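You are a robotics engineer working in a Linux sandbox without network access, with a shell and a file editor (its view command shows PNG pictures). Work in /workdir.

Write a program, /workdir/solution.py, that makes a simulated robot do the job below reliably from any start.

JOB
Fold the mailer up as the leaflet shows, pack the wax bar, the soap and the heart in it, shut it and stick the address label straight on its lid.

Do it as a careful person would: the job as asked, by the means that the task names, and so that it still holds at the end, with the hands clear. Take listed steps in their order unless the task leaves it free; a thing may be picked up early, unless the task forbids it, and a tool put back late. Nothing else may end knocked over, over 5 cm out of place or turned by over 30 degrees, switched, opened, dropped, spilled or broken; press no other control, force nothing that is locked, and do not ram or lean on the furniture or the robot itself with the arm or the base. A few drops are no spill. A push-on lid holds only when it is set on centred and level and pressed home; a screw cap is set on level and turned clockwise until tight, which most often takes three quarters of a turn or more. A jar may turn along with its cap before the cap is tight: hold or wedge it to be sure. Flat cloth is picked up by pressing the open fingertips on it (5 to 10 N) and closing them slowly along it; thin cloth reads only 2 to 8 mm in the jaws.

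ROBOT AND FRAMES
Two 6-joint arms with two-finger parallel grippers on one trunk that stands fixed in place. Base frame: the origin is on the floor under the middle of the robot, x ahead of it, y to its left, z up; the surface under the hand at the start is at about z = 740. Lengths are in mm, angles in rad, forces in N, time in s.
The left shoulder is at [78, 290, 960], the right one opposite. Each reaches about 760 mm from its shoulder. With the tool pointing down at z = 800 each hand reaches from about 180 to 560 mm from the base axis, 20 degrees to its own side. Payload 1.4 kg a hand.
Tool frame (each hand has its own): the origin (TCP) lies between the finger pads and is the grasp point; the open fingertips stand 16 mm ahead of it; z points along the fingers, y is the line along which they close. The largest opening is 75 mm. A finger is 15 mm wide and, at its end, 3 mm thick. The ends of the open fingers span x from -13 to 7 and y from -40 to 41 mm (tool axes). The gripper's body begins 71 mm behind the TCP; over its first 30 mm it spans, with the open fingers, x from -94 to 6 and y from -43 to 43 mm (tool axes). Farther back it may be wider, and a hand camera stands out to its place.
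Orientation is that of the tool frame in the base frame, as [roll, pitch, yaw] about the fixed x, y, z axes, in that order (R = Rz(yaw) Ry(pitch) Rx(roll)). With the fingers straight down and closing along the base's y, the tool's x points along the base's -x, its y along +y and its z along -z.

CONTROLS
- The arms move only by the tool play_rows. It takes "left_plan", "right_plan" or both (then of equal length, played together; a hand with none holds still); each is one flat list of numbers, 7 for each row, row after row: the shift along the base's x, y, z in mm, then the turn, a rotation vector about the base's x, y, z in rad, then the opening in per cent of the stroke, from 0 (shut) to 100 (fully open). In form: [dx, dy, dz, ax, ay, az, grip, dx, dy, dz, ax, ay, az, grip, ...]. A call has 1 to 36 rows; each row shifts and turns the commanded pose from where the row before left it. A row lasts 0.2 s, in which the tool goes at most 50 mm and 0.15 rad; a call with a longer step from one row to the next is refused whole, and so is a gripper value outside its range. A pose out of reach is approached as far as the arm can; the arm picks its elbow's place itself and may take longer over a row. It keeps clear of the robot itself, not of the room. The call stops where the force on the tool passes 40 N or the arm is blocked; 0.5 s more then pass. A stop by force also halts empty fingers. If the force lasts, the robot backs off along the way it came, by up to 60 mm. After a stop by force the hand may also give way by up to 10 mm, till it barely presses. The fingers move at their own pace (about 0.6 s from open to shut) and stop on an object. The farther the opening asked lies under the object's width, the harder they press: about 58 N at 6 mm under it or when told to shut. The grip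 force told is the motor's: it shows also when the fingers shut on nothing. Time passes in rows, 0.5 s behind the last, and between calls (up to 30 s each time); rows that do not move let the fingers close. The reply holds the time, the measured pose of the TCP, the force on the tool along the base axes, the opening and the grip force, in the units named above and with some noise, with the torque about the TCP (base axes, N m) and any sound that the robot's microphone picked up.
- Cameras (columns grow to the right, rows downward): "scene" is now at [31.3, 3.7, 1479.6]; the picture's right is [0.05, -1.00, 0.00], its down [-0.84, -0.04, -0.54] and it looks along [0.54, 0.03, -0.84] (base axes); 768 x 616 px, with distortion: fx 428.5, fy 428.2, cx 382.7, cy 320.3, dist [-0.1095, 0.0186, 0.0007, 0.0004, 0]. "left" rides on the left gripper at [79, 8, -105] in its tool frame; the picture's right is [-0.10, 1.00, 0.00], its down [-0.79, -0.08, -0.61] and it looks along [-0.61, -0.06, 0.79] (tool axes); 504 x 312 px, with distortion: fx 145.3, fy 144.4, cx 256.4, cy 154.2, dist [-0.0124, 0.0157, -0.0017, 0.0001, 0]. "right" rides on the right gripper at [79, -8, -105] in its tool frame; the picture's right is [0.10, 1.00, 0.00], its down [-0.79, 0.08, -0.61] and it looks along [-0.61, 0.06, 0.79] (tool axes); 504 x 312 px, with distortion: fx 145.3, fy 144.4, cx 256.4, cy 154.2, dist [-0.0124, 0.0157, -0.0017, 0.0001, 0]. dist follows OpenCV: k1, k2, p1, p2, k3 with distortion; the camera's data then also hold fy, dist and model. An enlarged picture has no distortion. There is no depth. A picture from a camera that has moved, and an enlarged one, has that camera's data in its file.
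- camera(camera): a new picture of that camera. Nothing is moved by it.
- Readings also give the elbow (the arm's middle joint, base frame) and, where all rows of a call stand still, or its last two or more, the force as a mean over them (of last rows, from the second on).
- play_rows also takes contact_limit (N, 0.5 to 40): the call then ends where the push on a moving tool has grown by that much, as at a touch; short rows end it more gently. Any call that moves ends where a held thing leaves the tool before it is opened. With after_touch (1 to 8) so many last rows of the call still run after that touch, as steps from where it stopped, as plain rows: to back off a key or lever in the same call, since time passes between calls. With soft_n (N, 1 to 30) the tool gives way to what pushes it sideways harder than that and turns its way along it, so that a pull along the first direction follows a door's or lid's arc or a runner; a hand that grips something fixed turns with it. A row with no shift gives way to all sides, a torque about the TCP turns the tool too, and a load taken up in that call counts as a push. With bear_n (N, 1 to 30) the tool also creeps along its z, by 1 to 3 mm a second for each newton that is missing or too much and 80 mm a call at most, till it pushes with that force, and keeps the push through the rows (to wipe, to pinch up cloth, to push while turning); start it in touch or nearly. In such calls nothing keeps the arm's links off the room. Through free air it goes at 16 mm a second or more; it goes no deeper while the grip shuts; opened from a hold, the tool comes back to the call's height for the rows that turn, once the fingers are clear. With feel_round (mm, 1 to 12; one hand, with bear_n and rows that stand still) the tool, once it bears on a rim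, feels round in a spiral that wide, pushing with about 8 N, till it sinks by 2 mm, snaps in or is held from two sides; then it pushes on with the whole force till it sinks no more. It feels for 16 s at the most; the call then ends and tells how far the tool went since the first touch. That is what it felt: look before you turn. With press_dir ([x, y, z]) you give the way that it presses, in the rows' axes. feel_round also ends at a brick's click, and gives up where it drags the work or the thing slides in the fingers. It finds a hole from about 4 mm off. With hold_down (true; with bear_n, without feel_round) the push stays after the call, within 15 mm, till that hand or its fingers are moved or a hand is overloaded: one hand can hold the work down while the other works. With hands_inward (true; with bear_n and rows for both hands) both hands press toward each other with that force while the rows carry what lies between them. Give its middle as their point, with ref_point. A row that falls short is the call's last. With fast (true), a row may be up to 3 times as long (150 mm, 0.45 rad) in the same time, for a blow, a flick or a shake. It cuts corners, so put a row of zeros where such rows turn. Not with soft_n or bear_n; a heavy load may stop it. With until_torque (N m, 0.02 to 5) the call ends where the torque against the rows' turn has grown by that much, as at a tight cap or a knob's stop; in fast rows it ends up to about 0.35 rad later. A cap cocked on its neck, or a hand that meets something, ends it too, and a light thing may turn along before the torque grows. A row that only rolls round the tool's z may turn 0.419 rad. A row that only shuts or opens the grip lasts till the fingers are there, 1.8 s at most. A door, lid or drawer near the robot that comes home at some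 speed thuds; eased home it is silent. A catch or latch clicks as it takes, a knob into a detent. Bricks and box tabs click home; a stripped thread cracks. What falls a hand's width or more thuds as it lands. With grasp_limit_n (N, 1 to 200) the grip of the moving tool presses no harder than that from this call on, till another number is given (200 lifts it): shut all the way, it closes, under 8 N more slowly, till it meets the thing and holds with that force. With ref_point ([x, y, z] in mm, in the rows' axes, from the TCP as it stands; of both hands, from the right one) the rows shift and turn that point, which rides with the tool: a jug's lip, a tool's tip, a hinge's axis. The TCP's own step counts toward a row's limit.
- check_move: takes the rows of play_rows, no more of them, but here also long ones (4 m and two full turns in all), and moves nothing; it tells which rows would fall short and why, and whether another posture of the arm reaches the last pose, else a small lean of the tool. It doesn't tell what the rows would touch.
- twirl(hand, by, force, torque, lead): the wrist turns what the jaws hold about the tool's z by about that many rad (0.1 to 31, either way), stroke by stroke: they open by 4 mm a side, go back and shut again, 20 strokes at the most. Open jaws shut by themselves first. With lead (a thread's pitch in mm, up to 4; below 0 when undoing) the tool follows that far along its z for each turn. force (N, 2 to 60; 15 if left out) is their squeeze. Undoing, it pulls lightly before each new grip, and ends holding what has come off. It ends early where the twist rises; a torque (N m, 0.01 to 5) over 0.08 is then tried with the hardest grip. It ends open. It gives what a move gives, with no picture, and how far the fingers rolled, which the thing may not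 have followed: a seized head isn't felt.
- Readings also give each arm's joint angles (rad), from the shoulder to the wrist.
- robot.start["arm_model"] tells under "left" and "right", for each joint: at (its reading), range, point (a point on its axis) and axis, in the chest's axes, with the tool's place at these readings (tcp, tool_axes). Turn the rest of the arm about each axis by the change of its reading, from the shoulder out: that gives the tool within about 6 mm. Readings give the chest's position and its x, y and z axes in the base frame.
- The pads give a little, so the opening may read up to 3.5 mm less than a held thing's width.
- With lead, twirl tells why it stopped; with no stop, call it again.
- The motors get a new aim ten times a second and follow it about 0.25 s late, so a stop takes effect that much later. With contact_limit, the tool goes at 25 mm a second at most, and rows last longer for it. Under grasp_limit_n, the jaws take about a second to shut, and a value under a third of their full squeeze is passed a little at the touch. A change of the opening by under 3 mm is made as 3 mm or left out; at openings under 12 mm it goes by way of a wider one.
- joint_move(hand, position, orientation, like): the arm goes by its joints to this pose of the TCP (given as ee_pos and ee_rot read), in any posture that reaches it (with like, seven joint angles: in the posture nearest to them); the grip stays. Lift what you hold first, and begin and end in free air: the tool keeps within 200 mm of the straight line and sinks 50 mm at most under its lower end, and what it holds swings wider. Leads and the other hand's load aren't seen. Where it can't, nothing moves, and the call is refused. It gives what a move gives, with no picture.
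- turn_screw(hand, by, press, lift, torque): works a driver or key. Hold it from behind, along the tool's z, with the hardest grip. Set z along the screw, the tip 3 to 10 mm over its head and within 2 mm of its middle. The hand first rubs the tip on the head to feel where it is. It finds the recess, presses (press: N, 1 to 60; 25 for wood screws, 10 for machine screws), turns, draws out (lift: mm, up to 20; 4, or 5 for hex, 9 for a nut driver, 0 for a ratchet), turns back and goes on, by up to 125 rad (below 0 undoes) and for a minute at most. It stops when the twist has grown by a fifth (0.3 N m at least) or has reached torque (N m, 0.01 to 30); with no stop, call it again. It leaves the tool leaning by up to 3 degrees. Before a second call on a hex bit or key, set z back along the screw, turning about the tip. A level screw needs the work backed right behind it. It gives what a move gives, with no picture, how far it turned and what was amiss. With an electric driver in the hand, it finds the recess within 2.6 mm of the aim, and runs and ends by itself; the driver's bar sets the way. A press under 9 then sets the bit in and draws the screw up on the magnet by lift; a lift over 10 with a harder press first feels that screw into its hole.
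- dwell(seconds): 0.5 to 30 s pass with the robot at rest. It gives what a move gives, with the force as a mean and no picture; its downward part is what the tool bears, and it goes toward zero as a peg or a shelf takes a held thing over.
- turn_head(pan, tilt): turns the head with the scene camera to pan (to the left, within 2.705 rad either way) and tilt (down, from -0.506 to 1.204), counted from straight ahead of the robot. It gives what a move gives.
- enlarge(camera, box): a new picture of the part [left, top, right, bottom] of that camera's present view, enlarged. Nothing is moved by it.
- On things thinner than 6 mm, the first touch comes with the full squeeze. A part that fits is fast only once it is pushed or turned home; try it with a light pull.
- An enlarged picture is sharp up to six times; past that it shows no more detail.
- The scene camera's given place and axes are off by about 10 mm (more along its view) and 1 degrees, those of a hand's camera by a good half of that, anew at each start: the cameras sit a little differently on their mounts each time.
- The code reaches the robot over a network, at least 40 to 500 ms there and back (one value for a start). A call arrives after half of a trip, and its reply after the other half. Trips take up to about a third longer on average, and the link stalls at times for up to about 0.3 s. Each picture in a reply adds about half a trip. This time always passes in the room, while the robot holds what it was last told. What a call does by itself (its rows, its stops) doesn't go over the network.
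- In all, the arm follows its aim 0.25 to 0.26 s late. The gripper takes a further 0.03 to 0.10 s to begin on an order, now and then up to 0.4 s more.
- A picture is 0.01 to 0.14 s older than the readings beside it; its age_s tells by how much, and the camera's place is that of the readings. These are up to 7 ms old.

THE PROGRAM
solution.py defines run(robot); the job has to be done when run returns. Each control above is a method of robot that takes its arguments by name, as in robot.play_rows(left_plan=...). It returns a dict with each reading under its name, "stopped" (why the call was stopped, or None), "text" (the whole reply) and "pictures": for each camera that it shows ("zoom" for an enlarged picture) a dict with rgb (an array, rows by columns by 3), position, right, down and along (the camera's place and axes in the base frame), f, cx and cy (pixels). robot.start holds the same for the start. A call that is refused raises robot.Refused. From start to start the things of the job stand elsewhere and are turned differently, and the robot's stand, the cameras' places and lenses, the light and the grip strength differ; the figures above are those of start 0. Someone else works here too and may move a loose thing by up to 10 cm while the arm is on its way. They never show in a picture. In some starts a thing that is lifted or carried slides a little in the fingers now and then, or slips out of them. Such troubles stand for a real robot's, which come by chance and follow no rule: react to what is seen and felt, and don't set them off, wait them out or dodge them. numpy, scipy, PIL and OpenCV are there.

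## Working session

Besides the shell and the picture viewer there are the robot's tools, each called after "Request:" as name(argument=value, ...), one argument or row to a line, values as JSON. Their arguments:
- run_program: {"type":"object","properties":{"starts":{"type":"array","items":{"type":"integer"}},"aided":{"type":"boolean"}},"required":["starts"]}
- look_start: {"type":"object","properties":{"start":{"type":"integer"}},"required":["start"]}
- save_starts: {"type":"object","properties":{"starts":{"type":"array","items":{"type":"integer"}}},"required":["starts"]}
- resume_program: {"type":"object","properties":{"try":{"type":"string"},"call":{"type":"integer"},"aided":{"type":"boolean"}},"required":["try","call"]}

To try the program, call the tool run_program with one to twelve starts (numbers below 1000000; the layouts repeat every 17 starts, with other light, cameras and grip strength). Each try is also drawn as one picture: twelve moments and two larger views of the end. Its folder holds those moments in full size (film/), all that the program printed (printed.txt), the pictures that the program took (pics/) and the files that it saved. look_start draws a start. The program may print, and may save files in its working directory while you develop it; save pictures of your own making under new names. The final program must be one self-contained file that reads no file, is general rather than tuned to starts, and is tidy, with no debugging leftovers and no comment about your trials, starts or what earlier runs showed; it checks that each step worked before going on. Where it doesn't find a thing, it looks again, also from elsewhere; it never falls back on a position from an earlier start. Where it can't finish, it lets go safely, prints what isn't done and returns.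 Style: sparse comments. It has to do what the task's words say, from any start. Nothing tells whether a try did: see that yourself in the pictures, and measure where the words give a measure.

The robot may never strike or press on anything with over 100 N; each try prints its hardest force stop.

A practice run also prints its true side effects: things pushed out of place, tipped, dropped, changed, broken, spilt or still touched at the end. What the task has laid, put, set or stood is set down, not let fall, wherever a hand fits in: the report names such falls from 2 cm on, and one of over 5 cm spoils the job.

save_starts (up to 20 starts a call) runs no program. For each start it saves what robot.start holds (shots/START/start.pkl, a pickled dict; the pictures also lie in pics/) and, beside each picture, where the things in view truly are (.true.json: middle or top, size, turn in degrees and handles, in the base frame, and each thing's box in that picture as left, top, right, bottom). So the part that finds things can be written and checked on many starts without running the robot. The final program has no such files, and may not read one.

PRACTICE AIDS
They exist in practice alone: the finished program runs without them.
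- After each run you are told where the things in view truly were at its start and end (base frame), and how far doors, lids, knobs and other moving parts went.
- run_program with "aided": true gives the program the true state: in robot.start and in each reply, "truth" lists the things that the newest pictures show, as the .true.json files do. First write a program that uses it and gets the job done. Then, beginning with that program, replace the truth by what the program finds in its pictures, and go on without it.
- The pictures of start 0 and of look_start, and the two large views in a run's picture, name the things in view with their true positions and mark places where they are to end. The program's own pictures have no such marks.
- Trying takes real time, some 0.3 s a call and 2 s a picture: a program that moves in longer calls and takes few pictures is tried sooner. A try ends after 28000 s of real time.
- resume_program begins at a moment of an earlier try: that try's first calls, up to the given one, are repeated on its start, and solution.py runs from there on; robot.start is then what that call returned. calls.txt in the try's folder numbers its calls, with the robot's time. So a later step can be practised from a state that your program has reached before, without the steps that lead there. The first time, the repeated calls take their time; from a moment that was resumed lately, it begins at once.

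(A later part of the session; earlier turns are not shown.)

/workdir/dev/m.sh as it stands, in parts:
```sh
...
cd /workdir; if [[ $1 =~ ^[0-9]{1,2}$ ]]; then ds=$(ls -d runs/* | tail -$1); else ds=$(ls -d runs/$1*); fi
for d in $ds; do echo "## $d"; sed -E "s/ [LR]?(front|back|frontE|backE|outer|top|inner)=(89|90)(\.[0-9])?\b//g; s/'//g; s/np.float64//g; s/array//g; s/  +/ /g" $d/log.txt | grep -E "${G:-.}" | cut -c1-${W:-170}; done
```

```bash
cd /workdir && for s in 80 95; do echo "#### $s"; sed -n '/==== 3/,$p' runs/089_start$s/log.txt | sed -E "s/'//g; s/np.float64//g; s/array//g; s/  +/ /g" | cut -c1-230 | head -90; done
```

```text
#### 80
==== 3 folding the right ears
go left 9 0.0
look 0.9 [433.7 52.5 -23.9] front=77.1 back=84.4 LbackE=-24.9 RbackE=-26.0 front=77
look 0.94 [403.4 45.8 -89.2] front=86.6 back=84.1 LbackE=-24.9 RbackE=-20.9 front=87 @=(405, 56, 742, -88, 0)
161 front ear L[-57.3 -59.7 39.5] e[0.7 3.8 1.2] f[ 0.4 -0. -8.4] g3.1 R[ 56.6 -44.1 34.8] e[ 0.4 -0.7 -0.5] f[-0.2 -0.8 -0. ] g0.0
162 rest L[-57.5 -59.7 39.5] e[0.6 3.8 1.2] f[ 0.4 -0. -8.5] g3.1 R[118.5 -21.1 98.5] e[ 1.1 -0.2 -0.7] f[-0.1 -0.3 0.1] g0.0
go right 8 0.0
177 back ear L[-57.5 -59.9 39.5] e[0.6 3.6 1.2] f[ 0.5 0. -8.6] g2.7 R[54.2 43.9 28.5] e[ 0.7 0.7 -0.6] f[-0.3 0.7 -0. ] g0.0
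178 rest L[-57.5 -59.9 39.5] e[0.6 3.6 1.2] f[ 0.5 0. -8.6] g2.7 R[118.3 13.7 92.5] e[ 0. 0.4 -0.3] f[-0.1 -0.2 0.5] g0.0
go right 2 0.0
look 0.92 [406.9 45.5 -89.0] front=77.0 back=74.7 LbackE=-24.9 RfrontE=95.2 RbackE=91.6 @=(409, 56, 741, -88, 0)
CHECKPOINT 3 call 182 t 393.5 cpu 41
==== 4 folding the left ears
look 0.9 [407.0 45.5 -89.0] front=77.0 back=74.7 LbackE=-24.9 RfrontE=95.2 RbackE=91.6 RfrontE=94 front=77 RbackE=91 back=74
look 0.95 [385.4 -0.1 -89.6] front=86.5 back=75.0 LbackE=-18.5 RfrontE=95.2 RbackE=91.6 front=87 @=(388, 10, 741, -88, 0)
204 front ear L[-56.3 -43.5 34.9] e[ 0. 0. -0.5] f[ 0.8 -0.7 -0.3] g0.0 R[ 58.2 -61.5 37.8] e[ 0.7 0.2 -0.5] f[ 0.2 -0.3 -7.9] g3.1
205 rest L[-116.2 -21.6 100. ] e[ 1.2 -0.6 0.7] f[ 0.3 0.3 -0.2] g0.0 R[ 58.2 -61.5 37.8] e[ 0.7 0.2 -0.5] f[ 0.2 -0.3 -7.9] g3.1
go left 9 0.0
220 back ear L[-53.3 49. 31.8] e[0.1 1.3 0.5] f[ 0.9 1.1 -0.9] g0.0 R[ 61.9 -61.7 36.6] e[ 4.4 0. -1.7] f[-0.9 -0.1 -8.9] g3.1
221 rest L[-116.8 22.1 101.3] e[1.5 3.5 2.3] f[-0.1 -0.2 0. ] g0.0 R[ 61.9 -61.7 36.6] e[ 4.4 0. -1.7] f[-0.9 -0.1 -8.9] g3.1
look 0.92 [389.8 -9.4 -92.6] front=77.0 back=71.7 LfrontE=99.1 LbackE=84.1 RfrontE=95.2 RbackE=91.6 LfrontE=98 @=(393, 1, 741, -91, 0)
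CHECKPOINT 4 call 225 t 486.0 cpu 45
==== 5 rolling the left wall
look 0.87 [389.8 -9.4 -92.6] front=77.0 back=71.7 LfrontE=99.1 LbackE=84.1 RfrontE=95.2 RbackE=91.6 front=77 back=72
look 0.87 [400.2 -1.5 -90.3] front=86.9 back=72.4 LfrontE=99.1 LbackE=84.1 RfrontE=95.2 RbackE=91.6 front=87 LbackE=84 @=(403, 9, 741, -89, 0)
235 stand L[-113.7 22. 118.9] e[ 3.5 -7.8 -2.1] f[0.1 0.2 0.2] g60.5
239 under L[-210.7 -36. 8.9] e[1.3 2. 1.9] f[ 0.3 0.1 -0.6] g0.0
240 down L[-210.8 -35.8 8.9] e[1.2 2.2 1.9] f[ 0.3 0.1 -0.6] g0.0
253 up L[-77.8 -34.2 57.5] e[1.2 0. 3.4] f[-0.6 0.7 -5.5] g57.8
254 rest L[-174.5 -31.6 139.2] e[2. 3.4 3.1] f[ 0.1 -0.3 -0.8] g16.3
look 0.9 [400.0 -1.3 -90.1] front=86.9 back=71.6 LfrontE=99.1 LbackE=84.1 Louter=48.4 Ltop=49.0 Linner=4.0 RfrontE=95.2 RbackE=91.6 Louter=51
260 stand L[-114.9 27.2 121.3] e[ 2.3 -2.6 0.3] f[ 0.4 -0.5 -0.1] g60.5
263 cup L[-79. -34.5 71.1] e[0.3 0.5 2.1] f[ 3. 0.4 -2. ] g54.7
 STOP 267 stopped in row 2 (left hand): the held thing left the tool; the commanded pose is now the measured one
269 over L[-80.8 -33.5 45. ] e[-0.9 1.5 8.1] f[ 3.3 0.7 -8.2] g39.4
 STOP 270 stopped in row 7 (left hand): the held thing left the tool; the commanded pose is now the measured one
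273 low L[-81. -32.6 39. ] e[11.4 2.4 26. ] f[ -2.2 2.4 -11.9] g42.2
274 shut L[-85. -32.7 40.4] e[ 9. 2.3 26.4] f[ 0.4 2.4 -13.7] g32.0
275 open L[-85.5 -32.7 39.9] e[-0.4 2.3 21.9] f[ 0.6 1.9 -11.6] g30.9
276 light L[-84.8 -32.5 39.8] e[ 0.2 2.5 21.8] f[ 0.8 1.7 -11.6] g32.3
277 down L[-79.1 -28.7 11.3] e[6. 6.3 6.3] f[-0.1 -0.5 -2.3] g42.8
278 low L[-83.4 -30.1 11.6] e[ 9. 4.9 -1.4] f[-1.4 -0.4 1.7] g38.8
279 shut L[-84.5 -30.9 10.1] e[ 9.5 4.1 -3.9] f[-0.6 -1.3 3.7] g32.6
280 open L[-87.1 -31.7 9.3] e[-2.6 3.3 -8.7] f[ 0.5 -1.5 5.1] g25.8
281 light L[-86.5 -31.4 9.7] e[-2. 3.6 -8.3] f[ 0.3 -1.5 5. ] g26.9
282 down L[-87.6 -32.4 4.3] e[-3.1 2.6 -0.7] f[ 0.6 -0.7 0.6] g25.8
283 low L[-91.1 -32.7 8. ] e[ 1.3 2.3 -5. ] f[ 0.7 -0.9 2.7] g31.3
284 shut L[-94.5 -33.2 9.9] e[-0.5 1.8 -4.1] f[ 0.8 -1.1 2.8] g8.5
285 open L[-92.5 -32.5 12.1] e[ 2. 2.5 -5.9] f[-0.3 -1. 3.8] g15.0
286 light L[-94.5 -32.7 12.1] e[-0. 2.3 -5.9] f[ 0.1 -1.1 3.7] g10.9
287 down L[-94.7 -33.6 4.1] e[-0.2 1.4 -0.9] f[ 0.3 -0.2 0.4] g9.2
288 off L[-109.4 -37. 120.5] e[ 0.6 -2. -4.5] f[-0.5 -0.6 2.6] g70.4
look 0.83 [400.7 -1.8 -89.6] front=86.9 back=81.1 LfrontE=90.0 LbackE=90.0 Louter=49.8 Ltop=52.5 Linner=55.6 RfrontE=95.2 RbackE=91.6 LfrontE=90 back=82 Linner=72 @=(403, 9, 741, -88, 0)
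292 stand L[-112.9 20.9 116.1] e[ 4.3 -8.9 -5. ] f[-2.4 -1.3 1.8] g60.2
295 cup L[-79.6 -37.2 65.4] e[-0.3 -2.2 -3.6] f[ 0.4 -0.6 1.1] g54.4
299 over L[-80.6 -36.2 33.4] e[-0.8 -1.2 -3.5] f[ 2.3 0. -0.9] g40.5
301 low L[-90.4 -34.2 12.7] e[ 2. 0.8 -0.3] f[ 0.3 -0.3 0.4] g31.6
302 shut L[-94.7 -34.7 13.6] e[-0.7 0.3 -0.4] f[ 0.8 -0.8 0.6] g8.5
303 open L[-92.6 -34. 14.1] e[ 2. 1. -3.9] f[ 0.1 -0.6 2.3] g14.6
304 light L[-94.6 -33.9 14.3] e[ 0.1 1.1 -3.7] f[ 0.2 -0.7 2.3] g10.5
305 down L[-94.6 -35.3 4.1] e[ 0.1 -0.3 -0.9] f[ 0. -0.1 0.5] g10.2
306 low L[-91.9 -35.7 8.9] e[ 0.5 -0.7 -4.1] f[ 0.9 -0.5 1.8] g30.6
307 shut L[-94.3 -36.3 10.7] e[-0.3 -1.3 -3.3] f[ 0.8 -0.6 1.8] g8.5
308 open L[-92.9 -35. 12. ] e[ 1.4 -0. -6. ] f[-0. -0.5 3.3] g14.6
309 light L[-94.7 -34.7 12.7] e[-0.4 0.3 -5.3] f[ 0.5 -0.6 2.8] g9.5
310 down L[-94.1 -35.9 4.4] e[ 0.2 -0.9 -0.6] f[ 0.3 -0. 0.1] g9.2
311 low L[-91.2 -35.8 8. ] e[ 1.2 -0.8 -5. ] f[ 0.7 -0.3 2.2] g30.9
312 shut L[-94. -36.2 9.6] e[-0. -1.2 -4.4] f[ 0.9 -0.5 2.2] g8.5
313 open L[-91.3 -35.4 14. ] e[ 2.7 -0.4 -4. ] f[-0.1 -0.4 2.3] g15.0
314 light L[-95. -35.5 13.5] e[-1. -0.5 -4.5] f[ 0.3 -0.4 2.3] g8.8
315 down L[-94.7 -36.6 13.5] e[-0.7 -1.6 8.5] f[ 0.8 0.9 -5.4] g8.8
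316 off L[-107.4 -36.7 121.2] e[ 2.6 -1.7 -3.8] f[-0.7 -0.3 2.4] g70.0
look 0.85 [401.0 -3.4 -89.9] front=86.9 back=80.5 LfrontE=90.0 LbackE=90.0 Louter=49.9 Ltop=52.4 Linner=57.9 RfrontE=95.2 RbackE=91.6 lid=-2 @=(403, 7, 741, -89, 0)
320 stand L[-111.8 20. 116. ] e[ 5.4 -9.8 -5.1] f[-2.7 -1.6 2.2] g60.2
323 cup L[-79.4 -36. 65.4] e[-0.1 -1. -3.6] f[ 0.3 -1.1 1.7] g54.4
327 over L[-80.6 -35.8 34.9] e[-0.8 -0.8 -2. ] f[ 2.8 -0. -1.8] g40.8
329 low L[-89.7 -34.2 14.7] e[2.7 0.8 1.7] f[ 0.2 0.1 -0.9] g33.0
330 shut L[-95.4 -35.1 16.3] e[-1.4 -0.1 2.3] f[ 1.3 -0.1 -1.6] g8.8
331 open L[-93. -33.2 16.9] e[ 2.4 1.8 -1.1] f[ 0.3 -0.3 0.5] g15.0
332 light L[-94.3 -33.5 16.7] e[ 1.1 1.5 -1.3] f[ 0.4 -0.2 0.6] g12.2
333 down L[-93.9 -35.4 4.3] e[ 1.5 -0.4 -0.7] f[ 0.1 -0.1 0.3] g11.9
334 low L[-92.7 -35. 9. ] e[-0.3 -0. -4. ] f[ 1.1 -0.5 1.7] g30.9
335 shut L[-94.4 -36.2 10.8] e[-0.4 -1.2 -3.2] f[ 0.9 -0.4 1.6] g8.5
336 open L[-93. -34.9 14.2] e[ 1.4 0.1 -3.8] f[ 0.2 -0.2 1.8] g15.0
337 light L[-94.6 -36.2 14. ] e[-0.2 -1.2 -4. ] f[ 0.4 -0.3 1.8] g8.8
338 down L[-94.7 -36.6 4.1] e[-0.3 -1.6 -0.9] f[0.2 0.1 0.3] g9.5
339 low L[-92.1 -36.2 8.6] e[ 0.4 -1.2 -4.4] f[ 0.9 -0.3 1.8] g30.9
340 shut L[-94.2 -37.1 10.6] e[-0.2 -2.1 -3.4] f[ 0.9 -0.3 1.5] g8.5
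341 open L[-92.5 -36.1 12.4] e[ 1.7 -1.1 -5.6] f[ 0.1 -0.3 2.8] g14.6
342 light L[-95.1 -36.3 13.5] e[-0.9 -1.3 -4.5] f[ 0.6 -0.1 1.8] g8.8
#### 95
==== 3 folding the right ears
go left 9 0.0
look 0.82 [430.9 49.1 -23.9] front=78.0 back=84.5 LbackE=-25.6 RbackE=-26.1 front=79
look 0.93 [401.2 47.4 -88.7] front=87.0 back=83.1 LbackE=-25.6 RbackE=-21.5 front=87 @=(391, 48, 742, -89, 0)
171 front ear L[-58.4 -59.2 39.3] e[-1.4 1.6 1. ] f[ 0.5 -0.1 -8.9] g2.9 R[ 56.7 -44.4 34.8] e[ 0.4 -1.3 -0.4] f[-0.5 -0.6 -0. ] g0.0
172 rest L[-58.2 -59.3 39.3] e[-1.1 1.5 1. ] f[ 0.5 -0.1 -8.9] g2.9 R[117.8 -22.4 97.2] e[ 0.4 -1.7 -1.7] f[ 0.5 -0.1 0.5] g0.0
go right 8 0.0
187 back ear L[-58.4 -59.3 39.3] e[-1.4 1.5 1. ] f[ 0.5 -0.1 -9. ] g2.7 R[52.5 45. 30.2] e[-1. 1.3 0.8] f[0.3 0.3 0.3] g0.0
188 rest L[-58.4 -59.3 39.3] e[-1.4 1.5 1. ] f[ 0.5 -0.1 -9. ] g2.7 R[117.8 13.3 93.5] e[-0.5 -0.6 -0.1] f[ 0.1 -0.1 0.3] g0.0
go right 2 0.0
look 0.93 [401.6 48.3 -88.5] front=79.1 back=74.3 LbackE=-25.6 RfrontE=95.3 RbackE=92.3 @=(392, 48, 741, -89, 0)
CHECKPOINT 3 call 192 t 391.8 cpu 27
==== 4 folding the left ears
look 0.9 [401.7 48.3 -88.4] front=79.1 back=74.3 LbackE=-25.6 RfrontE=95.3 RbackE=92.3 RfrontE=95 front=79 RbackE=92 back=74
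look 0.95 [383.3 0.3 -89.9] front=86.6 back=74.5 LbackE=-18.8 RfrontE=95.3 RbackE=92.3 front=87 @=(373, 1, 741, -90, 0)
214 front ear L[-58. -43.2 35.4] e[-1.7 0.2 0.1] f[ 0.5 -0.9 -0.3] g0.0 R[ 58.8 -59. 37.1] e[ 0.6 0.3 -1.2] f[ 0.7 -0.5 -6.8] g2.9
215 rest L[-118.8 -22.9 98.3] e[-1.4 -1.9 -0.9] f[ 0.3 0.1 -0.2] g0.0 R[ 58.7 -59.1 37. ] e[ 0.5 0.3 -1.3] f[ 0.8 -0.5 -6.7] g2.7
go left 9 0.0
230 back ear L[-53.3 50.8 34.1] e[0.2 2.8 2.7] f[ 0.9 0.9 -1.6] g0.0 R[ 59.4 -59. 37. ] e[ 1.2 0.3 -1.3] f[ 0.5 -0.3 -7.2] g2.9
231 rest L[-119.8 17.9 99. ] e[-1.5 -0.9 -0.4] f[ 1.2 0.6 -0.6] g0.0 R[ 59.4 -59. 37. ] e[ 1.2 0.3 -1.3] f[ 0.5 -0.3 -7.2] g2.9
look 0.96 [386.7 -3.0 -91.3] front=79.2 back=87.2 LfrontE=98.1 LbackE=2.7 RfrontE=95.3 RbackE=92.3 @=(376, -3, 741, -92, 0)
RETRY an ear doesnt stay in
look 0.96 [386.7 -3.0 -91.3] front=79.2 back=87.2 LfrontE=98.1 LbackE=2.7 RfrontE=95.3 RbackE=92.3 
look 0.95 [386.8 -2.9 -91.2] front=79.2 back=87.2 LfrontE=98.1 LbackE=2.7 RfrontE=95.3 RbackE=92.3 front=79 back=87 LfrontE=98
look 0.95 [386.4 -1.5 -90.7] front=86.6 back=86.1 LfrontE=98.1 LbackE=2.6 RfrontE=95.3 RbackE=92.3 front=87 @=(376, -1, 741, -91, 0)
258 back ear L[-54. 42.9 30. ] e[-0.5 0.7 1.4] f[ 0.7 0.9 -1. ] g0.0 R[ 61.5 -59.6 35.4] e[ 4.3 2.1 -2.9] f[-0.1 -0.7 -6.9] g3.1
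259 rest L[-119.5 13.2 91.4] e[-1.2 1. 0.1] f[ 0.5 -0. -0.2] g0.0 R[ 61.5 -59.6 35.4] e[ 4.3 2.1 -2.9] f[-0.1 -0.7 -6.9] g3.1
look 0.9 [390.3 -7.8 -92.6] front=79.1 back=74.8 LfrontE=98.0 LbackE=81.7 RfrontE=95.3 RbackE=92.3 @=(380, -7, 741, -93, 0)
RETRY an ear doesnt stay in
look 0.9 [390.3 -7.8 -92.6] front=79.1 back=74.8 LfrontE=98.0 LbackE=81.7 RfrontE=95.3 RbackE=92.3 
look 0.87 [390.4 -7.7 -92.6] front=79.1 back=74.8 LfrontE=98.0 LbackE=81.7 RfrontE=95.3 RbackE=92.3 front=79 back=74
look 0.86 [384.8 -1.7 -90.7] front=86.6 back=75.0 LfrontE=98.0 LbackE=82.0 RfrontE=95.3 RbackE=92.3 front=87 @=(374, -1, 741, -91, 0)
281 back ear L[-54.2 48.7 32. ] e[-0.8 1. 0.7] f[ 0.6 0.7 -0.8] g0.0 R[ 57. -60.6 36.2] e[ 0. -0.5 -2.1] f[ 1.2 -0.6 -5.7] g2.7
282 rest L[-119.1 19.6 99.3] e[-0.8 1.1 0.3] f[-0.2 -0.5 0.1] g0.0 R[ 57. -60.6 36.2] e[ 0. -0.5 -2.1] f[ 1.2 -0.6 -5.7] g2.7
look 0.9 [384.7 -1.8 -90.6] front=79.1 back=71.5 LfrontE=98.1 LbackE=94.0 RfrontE=95.3 RbackE=92.3 
CHECKPOINT 4 call 286 t 601.4 cpu 40
==== 5 rolling the left wall
look 0.87 [384.8 -1.7 -90.6] front=79.1 back=71.5 LfrontE=98.1 LbackE=94.0 RfrontE=95.3 RbackE=92.3 front=79 back=71 LbackE=94
look 0.87 [397.5 0.9 -89.9] front=87.2 back=72.0 LfrontE=98.1 LbackE=94.0 RfrontE=95.3 RbackE=92.3 front=87 @=(387, 1, 741, -90, 0)
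296 stand L[-116.9 20. 116.4] e[ 0.3 -9.7 -4.7] f[-0.2 -0.3 0.3] g60.5
300 under L[-212.7 -40.1 5.3] e[-0.7 -2.1 -1.7] f[-0.2 0.2 0.5] g0.0
301 down L[-212.5 -40.3 5. ] e[-0.5 -2.3 -2. ] f[-0.3 0.3 0.6] g0.0
314 up L[-78.5 -34.6 55.6] e[ 0.5 -0.3 1.6] f[-1. 0.2 -3.9] g57.0
315 rest L[-178.8 -33.3 136.8] e[-2.3 1.7 0.7] f[ 0.9 -0.3 -0.9] g19.0
look 0.88 [398.8 -0.1 -90.2] front=87.2 back=69.5 LfrontE=98.1 LbackE=94.0 Louter=50.0 Ltop=49.0 Linner=4.0 RfrontE=95.3 RbackE=92.3 back=69 Louter=51 @=(388, 0, 741, -90, 0)
321 stand L[-117.6 19.4 115.6] e[ -0.4 -10.4 -5.4] f[-0.3 -0.4 0.4] g60.4
324 cup L[-79.1 -36.8 69.8] e[ 0.2 -1.8 0.8] f[ 2.3 0.1 -1.5] g54.2
 STOP 328 stopped in row 2 (left hand): the held thing left the tool; the commanded pose is now the measured one
330 over L[-79.6 -36.2 46.2] e[ 0.3 -1.2 9.3] f[ 3.7 1. -8.8] g40.0
332 low L[-79.1 -35.4 44.9] e[13.3 -0.4 31.9] f[ -2.5 3. -15.2] g41.8
333 shut L[-82.4 -35. 45.8] e[11.6 0. 31.8] f[ 0.4 2.8 -16.7] g33.5
334 open L[-82.3 -35.1 45.4] e[ 0.2 -0.1 27.4] f[ 0.6 2.2 -14.7] g33.0
335 light L[-81.6 -34.7 45.4] e[ 0.8 0.3 27.4] f[ 0.9 2.2 -14.8] g34.2
336 down L[-77.3 -32.4 34.6] e[ 5.1 2.6 29.6] f[ 0.7 2.2 -15.6] g42.7
337 low L[-79.1 -32.4 32.9] e[13.3 2.6 19.9] f[-2.9 2.2 -9. ] g39.4
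338 shut L[-81.9 -32.2 35.4] e[12.1 2.8 21.4] f[ -0. 1.6 -10.8] g33.8
339 open L[-82.7 -32.4 34.6] e[-0.8 2.6 16.6] f[ 0.7 1.2 -9. ] g32.6
340 light L[-82.5 -32.4 34.7] e[-0.6 2.6 16.7] f[ 0.8 1. -8.9] g34.2
341 down L[-78.4 -30. 8.2] e[3.5 5. 3.2] f[ 0. -0.4 -1.2] g41.8
342 low L[-82.8 -31.5 10.4] e[ 9.7 3.5 -2.6] f[-1.5 -0. 2. ] g37.1
343 shut L[-85.9 -32.3 7.9] e[ 8.1 2.7 -6.1] f[-0.6 -1.2 4.9] g27.0
344 open L[-90.9 -33. 8. ] e[ -5.1 2. -10. ] f[ 0.7 -1.2 5.5] g16.2
345 light L[-91. -32.9 8.1] e[-5.1 2.1 -9.9] f[ 0.8 -1.2 5.4] g16.0
346 down L[-92.1 -34. 3.8] e[-6.3 1. -1.2] f[ 0.9 -0.6 0.6] g14.1
347 off L[-110.9 -36.3 120.3] e[-0.9 -1.3 -4.7] f[-0.6 -0.4 2.5] g68.3
look 0.83 [399.2 -3.1 -90.3] front=87.2 back=76.3 LfrontE=90.0 LbackE=90.0 Louter=49.0 Ltop=46.2 Linner=50.5 RfrontE=95.3 RbackE=92.3 LfrontE=90 back=77 Linner=72 LbackE=85 @=(389, -3, 741, -90, 0)
351 stand L[-115.4 21.7 114.8] e[ 1.9 -8.1 -6.2] f[-1.7 -0.9 1.6] g59.7
354 cup L[-78.8 -35.9 65.6] e[ 0.5 -0.9 -3.4] f[ 0.5 -0.2 0.9] g55.3
358 over L[-79.6 -35.3 35.2] e[ 0.2 -0.3 -1.7] f[ 1.9 -0.2 -1.3] g39.8
360 low L[-84.6 -33.4 18.5] e[7.8 1.6 5.5] f[-1. 0.7 -2.5] g35.9
361 shut L[-89.2 -33.4 20.2] e[4.8 1.6 6.2] f[ 0.3 0.6 -3.3] g18.4
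 STOP 362 stopped in row 3 (left hand): the held thing left the tool; the commanded pose is now the measured one
364 open L[-90.5 -33.6 19.8] e[-1.2 1.4 1.8] f[ 0.3 -0.1 -1. ] g15.3
365 light L[-90.6 -33.4 20.2] e[-1.4 1.6 2.2] f[ 0.3 -0.1 -1.1] g15.3
366 down L[-91.7 -36.2 3.8] e[-2.5 -1.2 -1.2] f[ 0.5 -0.2 0.5] g14.5
367 low L[-89.8 -34.5 11.8] e[ 2.6 0.5 -1.2] f[0.2 0. 0.6] g32.0
368 shut L[-93.7 -35.9 13.2] e[ 0.3 -0.9 -0.8] f[ 0.5 -0.1 0.4] g8.7
369 open L[-91.5 -34.4 14.7] e[ 2.2 0.6 -3.3] f[-0.3 -0.3 2.1] g14.8
370 light L[-93.4 -34.6 14.6] e[ 0.4 0.4 -3.4] f[ 0.1 -0.4 1.9] g10.2
371 down L[-93.5 -36.1 3.2] e[ 0.3 -1.1 -1.8] f[-0.1 -0.2 1.2] g8.8
372 low L[-89.7 -35.6 10.7] e[ 2.7 -0.6 -2.3] f[0.3 0.1 0.9] g31.5
373 shut L[-93.1 -35.8 12.8] e[ 0.9 -0.8 -1.2] f[ 0.5 -0.1 0.6] g8.7
374 open L[-90.6 -35.2 14.1] e[ 2.5 -0.2 -3.9] f[-0.4 -0.3 2.5] g14.8
375 light L[-93.4 -35.3 14.2] e[-0.3 -0.3 -3.8] f[ 0.2 -0.4 2.1] g8.7
376 down L[-93.6 -36.3 13.5] e[-0.5 -1.3 8.5] f[ 0.7 0.6 -5.1] g8.8
377 off L[-110.9 -37.8 123.4] e[-0.9 -2.8 -1.6] f[0. 0.1 0.6] g69.5
look 0.84 [400.0 -4.6 -90.4] front=87.2 back=80.6 LfrontE=90.0 LbackE=90.0 Louter=49.7 Ltop=51.9 Linner=57.7 RfrontE=95.3 RbackE=92.3 back=82 lid=-2 @=(389, -4, 741, -91, 0)
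381 stand L[-114.6 19.8 117.3] e[ 2.7 -9.9 -3.7] f[-0.8 -0.3 0.5] g59.8
384 cup L[-79.4 -35.9 66.9] e[-0.1 -0.9 -2.1] f[ 1.5 0. -0.1] g54.1
388 over L[-80.2 -35.4 36.1] e[-0.4 -0.4 -0.8] f[ 2.3 0.3 -2.6] g40.0
```

```bash
cd /workdir && ls runs/089_start80/pics | sed -n 1,200p | tr '\n' ' ' | cut -c1-2500; echo; ls runs/089_start80; cat dev/mont.py
```

```text
000_left.json 000_left.png 000_right.json 000_right.png 000_scene.json 000_scene.png 004_scene.json 004_scene.png 005_scene.json 005_scene.png 006_zoom.json 006_zoom.png 008_left.json 008_left.png 009_zoom.json 009_zoom.png 012_left.json 012_left.png 014_left.json 014_left.png 017_left.json 017_left.png 020_left.json 020_left.png 022_left.json 022_left.png 025_left.json 025_left.png 027_left.json 027_left.png 030_left.json 030_left.png 034_right.json 034_right.png 035_zoom.json 035_zoom.png 038_right.json 038_right.png 041_right.json 041_right.png 043_right.json 043_right.png 046_right.json 046_right.png 048_right.json 048_right.png 051_right.json 051_right.png 053_right.json 053_right.png 056_scene.json 056_scene.png 057_zoom.json 057_zoom.png 058_zoom.json 058_zoom.png 061_zoom.json 061_zoom.png 073_zoom.json 073_zoom.png 076_zoom.json 076_zoom.png 089_zoom.json 089_zoom.png 090_scene.json 090_scene.png 091_zoom.json 091_zoom.png 096_scene.json 096_scene.png 097_zoom.json 097_zoom.png 102_scene.json 102_scene.png 103_zoom.json 103_zoom.png 107_scene.json 107_scene.png 108_zoom.json 108_zoom.png 120_zoom.json 120_zoom.png 131_zoom.json 131_zoom.png 133_zoom.json 133_zoom.png 146_zoom.json 146_zoom.png 168_zoom.json 168_zoom.png 170_zoom.json 170_zoom.png 177_zoom.json 177_zoom.png 216_zoom.json 216_zoom.png 218_zoom.json 218_zoom.png 224_zoom.json 224_zoom.png 262_zoom.json 262_zoom.png 264_zoom.json 264_zoom.png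 271_zoom.json 271_zoom.png 298_zoom.json 298_zoom.png 332_zoom.json 332_zoom.png 362_zoom.json 362_zoom.png 392_zoom.json 392_zoom.png 395_zoom.json 395_zoom.png 396_zoom.json 396_zoom.png 398_zoom.json 398_zoom.png 404_zoom.json 404_zoom.png 438_zoom.json 438_zoom.png 467_zoom.json 467_zoom.png 497_zoom.json 497_zoom.png 500_zoom.json 500_zoom.png 501_zoom.json 501_zoom.png 503_zoom.json 503_zoom.png 509_zoom.json 509_zoom.png 538_zoom.json 538_zoom.png 567_zoom.json 567_zoom.png 596_zoom.json 596_zoom.png 600_zoom.json 600_zoom.png 601_zoom.json 601_zoom.png 603_zoom.json 603_zoom.png 609_zoom.json 609_zoom.png 640_zoom.json 640_zoom.png 669_zoom.json 669_zoom.png 698_zoom.json 698_zoom.png 701_zoom.json 701_zoom.png 

calls.txt
cp_0.pkl
cp_1.pkl
cp_2.pkl
cp_3.pkl
cp_4.pkl
cp_survey.pkl
film
film.png
log.txt
pics
printed.txt
s00.jpg
s01.jpg
s02.jpg
s03.jpg
s04.jpg
s05.jpg
s06.jpg
s07.jpg
s08.jpg
s09.jpg
s10.jpg
s11.jpg
s12.jpg
s13.jpg
s14.jpg
s15.jpg
s16.jpg
s17.jpg
s18.jpg
s19.jpg
s20.jpg
s21.jpg
s22.jpg
s23.jpg
s24.jpg
s25.jpg
s26.jpg
s27.jpg
s28.jpg
s29.jpg
s30.jpg
s31.jpg
s32.jpg
s33.jpg
s34.jpg
s35.jpg
s36.jpg
s37.jpg
s38.jpg
s39.jpg
s40.jpg
s41.jpg
s42.jpg
s43.jpg
solution.py
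import sys
from PIL import Image
# usage: mont.py out cols width files...
out,cols,w=sys.argv[1],int(sys.argv[2]),int(sys.argv[3]); fs=sys.argv[4:]
from PIL import ImageDraw
ims=[]
for f in fs:
    im=Image.open(f).convert('RGB'); im=im.resize((w,int(im.height*w/im.width)),Image.LANCZOS)
    ImageDraw.Draw(im).text((3,3),f.split('/')[-1],fill=(255,255,0)); ims.append(im)
h=max(i.height for i in ims); rows=-(-len(ims)//cols)
W=Image.new('RGB',(w*cols,h*rows))
for j,im in enumerate(ims): W.paste(im,(w*(j%cols),h*(j//cols)))
W.save('/workdir/pics/'+out+'.png')
```

```bash
cd /workdir && for d in runs/088* runs/089*; do echo "## $d: $(sed -n '/==== 4/,/==== 5/p' $d/log.txt | grep -E 'back ear L' | sed -E 's/ +/ /g' | cut -c1-140 | head -1)  | $(sed -n '/==== 4/,/==== 5/p' $d/log.txt | grep '^look' | sed -n '2p;3p' | grep -oE 'back=[0-9.]+ L[a-zA-Z]+=[-0-9.]+( LbackE=[-0-9.]+)?' | tr '\n' '|')"; done
```

```text
## runs/088_start66: 224 back ear L[-53.8 50.2 30.7] e[-0.4 2. -0.8] f[-0.6 0. 0.7] g0.0 R[ 58.5 -61.3 37.7] e[ 1.7 -0.5 -0.6] f[-0.3 0.1 -8.7] g2.9  | back=74.3 LbackE=-17.5|back=69.4 LfrontE=97.2 LbackE=93.0|
## runs/088_start75: 232 back ear L[-52.7 52.1 32. ] e[0.8 2.8 0.2] f[-0.3 0.4 0.7] g0.0 R[ 59.4 -60.4 35.5] e[ 1.3 -1.3 -2.8] f[ 0.9 -0.3 -6.4] g2.8  | back=72.1 LbackE=-14.9|back=68.3 LfrontE=96.9 LbackE=93.6|
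## runs/088_start80:   | 
## runs/088_start82: 239 back ear L[-53.5 52.4 32.3] e[-0. 2.6 0.3] f[-0.3 0.1 0.5] g0.0 R[ 60.2 -60.8 36.6] e[ 2.9 0.5 -1.7] f[ 0.2 -0.4 -7.6] g2.6  | back=71.1 LbackE=-14.3|back=68.1 LfrontE=97.6 LbackE=90.5|
## runs/088_start84: 245 back ear L[-53.1 50. 33.4] e[0.4 0.4 1.5] f[ 1.2 1.7 -1.4] g0.0 R[ 57.7 -62.1 39.1] e[-2.2 1.7 0.8] f[ 0.9 -0.5 -7.2] g2.7  | back=71.6 LbackE=-9.8|back=69.8 LfrontE=96.7 LbackE=92.8|
## runs/088_start85: 213 back ear L[-52.6 52.1 34.2] e[0.8 3.5 2.6] f[ 0.1 0.6 -0.7] g0.0 R[ 60.7 -59.8 38.1] e[ 2.8 1.6 -0.2] f[-1. -0.1 -8.9] g2.7  | back=73.3 LbackE=-16.2|back=68.9 LfrontE=95.8 LbackE=93.9|
## runs/088_start87: 240 back ear L[-53.3 50.8 31.7] e[0.2 2.8 0.4] f[-0.4 0.2 0.6] g0.0 R[ 60.4 -60.5 37.5] e[ 0.7 2.5 -0.8] f[ 0.5 -0.8 -6.8] g2.8  | back=74.6 LbackE=-18.4|back=70.8 LfrontE=101.2 LbackE=92.3|
## runs/088_start88: 240 back ear L[-52.9 51.7 33. ] e[0.6 1.8 1. ] f[ 0.1 0.4 -0.1] g0.0 R[ 60. -61.5 38.7] e[ 0.8 -0.2 0.4] f[-0.4 -0.2 -8.5] g3.0  | back=70.9 LbackE=-13.7|back=69.1 LfrontE=99.1 LbackE=93.6|
## runs/088_start89: 216 back ear L[-52.8 51.4 32.6] e[0.7 1.7 0.7] f[0. 0.2 0.2] g0.0 R[ 59.7 -61.6 37.5] e[ 0.9 -0.2 -0.8] f[ 0. 0.1 -7.9] g2.9  | back=71.3 LbackE=-14.2|back=69.0 LfrontE=97.6 LbackE=93.6|
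## runs/088_start90: 246 back ear L[-53.5 52.1 32. ] e[ 0. 1.3 -0.2] f[-0.3 0.5 0.1] g0.0 R[ 59.1 -62. 35.9] e[ 1.9 1.4 -2.4] f[ 0.5 -0.3 -6.7] g2.9  | back=69.4 LbackE=-11.4|back=67.9 LfrontE=99.1 LbackE=93.5|
## runs/088_start91: 232 back ear L[-54.4 52. 33.7] e[-0.9 1.6 1.6] f[ 1.1 1.7 -1.8] g0.0 R[ 60.3 -60.5 37.4] e[ 2.5 0.1 -0.9] f[-0.2 -0.2 -8.1] g2.9  | back=70.0 LbackE=-10.9|back=67.5 LfrontE=97.3 LbackE=92.1|
## runs/088_start93: 247 back ear L[-54.6 48.8 31.9] e[-1.1 0.6 0.4] f[ 0.5 0.6 -0.8] g0.0 R[ 56.5 -61.3 36.4] e[ 1.9 -0.3 -1.9] f[-0.1 -0. -7.6] g2.7  | back=74.1 LbackE=-17.5|back=70.7 LfrontE=98.4 LbackE=91.4|
## runs/089_start1009: 236 back ear L[-53.8 51.7 32.5] e[-0.3 1.4 0.4] f[ 0.2 1. -0.4] g0.0 R[ 55.9 -60.6 40.4] e[-1.3 3.6 2.1] f[ 0.2 -0.5 -8.1] g2.8  | back=70.2 LbackE=-10.2|back=67.6 LfrontE=98.1 LbackE=92.9|
## runs/089_start2043: 235 back ear L[-53.8 51.1 33. ] e[-0.3 2.1 1.2] f[ 0.4 0.5 -0.6] g0.0 R[ 58.1 -60.5 37. ] e[ 0.4 1. -1.3] f[ 0.6 -0.6 -6.7] g2.9  | back=72.6 LbackE=-15.2|back=69.9 LfrontE=99.0 LbackE=92.6|
## runs/089_start5002: 210 back ear L[-53.8 48.8 31.7] e[-0.3 -0.5 -0.1] f[ 0.4 0.6 -0.6] g0.0 R[ 59.1 -61.1 37. ] e[ 1.8 -1.2 -1.3] f[ 0. -0.1 -7.9] g2.9  | back=72.1 LbackE=-15.0|back=70.7 LfrontE=99.1 LbackE=92.5|
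## runs/089_start70011: 243 back ear L[-53.1 51.7 30.7] e[ 0.4 2. -1.2] f[-1.2 -0.7 1.6] g0.3 R[ 56.9 -62.1 39.2] e[-1. 1.5 0.9] f[-0. -0.3 -7.9] g3.0  | back=71.4 LbackE=-13.5|back=69.4 LfrontE=99.3 LbackE=93.8|
## runs/089_start80: 220 back ear L[-53.3 49. 31.8] e[0.1 1.3 0.5] f[ 0.9 1.1 -0.9] g0.0 R[ 61.9 -61.7 36.6] e[ 4.4 0. -1.7] f[-0.9 -0.1 -8.9] g3.1  | back=75.0 LbackE=-18.5|back=71.7 LfrontE=99.1 LbackE=84.1|
## runs/089_start86: 235 back ear L[-54. 50.9 33.3] e[-0.5 1. 1.3] f[ 1. 1.4 -1.5] g0.0 R[ 58.7 -60.2 36.6] e[ 1.5 1.4 -1.7] f[ 0.8 -0.6 -6.8] g2.8  | back=71.0 LbackE=-12.8|back=68.1 LfrontE=98.1 LbackE=90.7|
## runs/089_start94: 218 back ear L[-53.5 49.9 32.3] e[-0. 0.3 0.4] f[ 0.6 0.9 -0.8] g0.0 R[ 59.9 -61.7 37.1] e[ 2.1 -1.3 -1.2] f[-0.3 -0.1 -8.2] g2.8  | back=71.4 LbackE=-14.4|back=69.2 LfrontE=96.6 LbackE=92.4|
## runs/089_start95: 230 back ear L[-53.3 50.8 34.1] e[0.2 2.8 2.7] f[ 0.9 0.9 -1.6] g0.0 R[ 59.4 -59. 37. ] e[ 1.2 0.3 -1.3] f[ 0.5 -0.3 -7.2] g2.9  | back=74.5 LbackE=-18.8|back=87.2 LfrontE=98.1 LbackE=2.7|
## runs/089_start96: 231 back ear L[-52.7 51.3 32.9] e[0.7 2. 1.1] f[ 0.4 0.2 -0.2] g0.0 R[ 57. -58.8 36.7] e[-0.4 1.9 -1.6] f[ 0.8 -0.6 -6.1] g2.9  | back=72.1 LbackE=-14.9|back=70.1 LfrontE=99.7 LbackE=93.1|
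## runs/089_start97: 218 back ear L[-52.4 50.9 31.6] e[1.1 2.7 0.2] f[-0.3 0.3 0.7] g0.0 R[ 59.6 -62.1 36. ] e[ 1.6 -0.9 -2.3] f[ 0.8 -0.4 -6.9] g2.8  | back=74.2 LbackE=-17.4|back=70.2 LfrontE=99.3 LbackE=93.3|
## runs/089_start98: 230 back ear L[-54. 51.1 33.3] e[-0.6 1.5 1.4] f[ 1.2 1.3 -1.5] g0.0 R[ 59.6 -60.6 36.1] e[ 3.6 1.4 -2.2] f[ 0.1 -0.5 -7.2] g2.8  | back=71.6 LbackE=-14.1|back=68.2 LfrontE=96.8 LbackE=91.7|
## runs/089_start99: 225 back ear L[-53.4 51.6 32.8] e[0.1 1.9 0.8] f[-0.3 0.4 -0.1] g0.0 R[ 60.7 -60.4 35.4] e[ 2.4 -1.5 -2.9] f[ 0.5 -0.2 -6.9] g2.7  | back=71.3 LbackE=-14.7|back=68.0 LfrontE=97.6 LbackE=92.1|
```

```bash
cd /workdir && python3 dev/mont.py a 3 620 runs/089_start80/pics/{224,262,271}_zoom.png runs/089_start96/pics/$(ls runs/089_start96/pics | grep zoom.png | awk -F_ '$1>225 && $1<300' | head -1) runs/089_start80/pics/{298,332}_zoom.png
```

```text
(no output)
```

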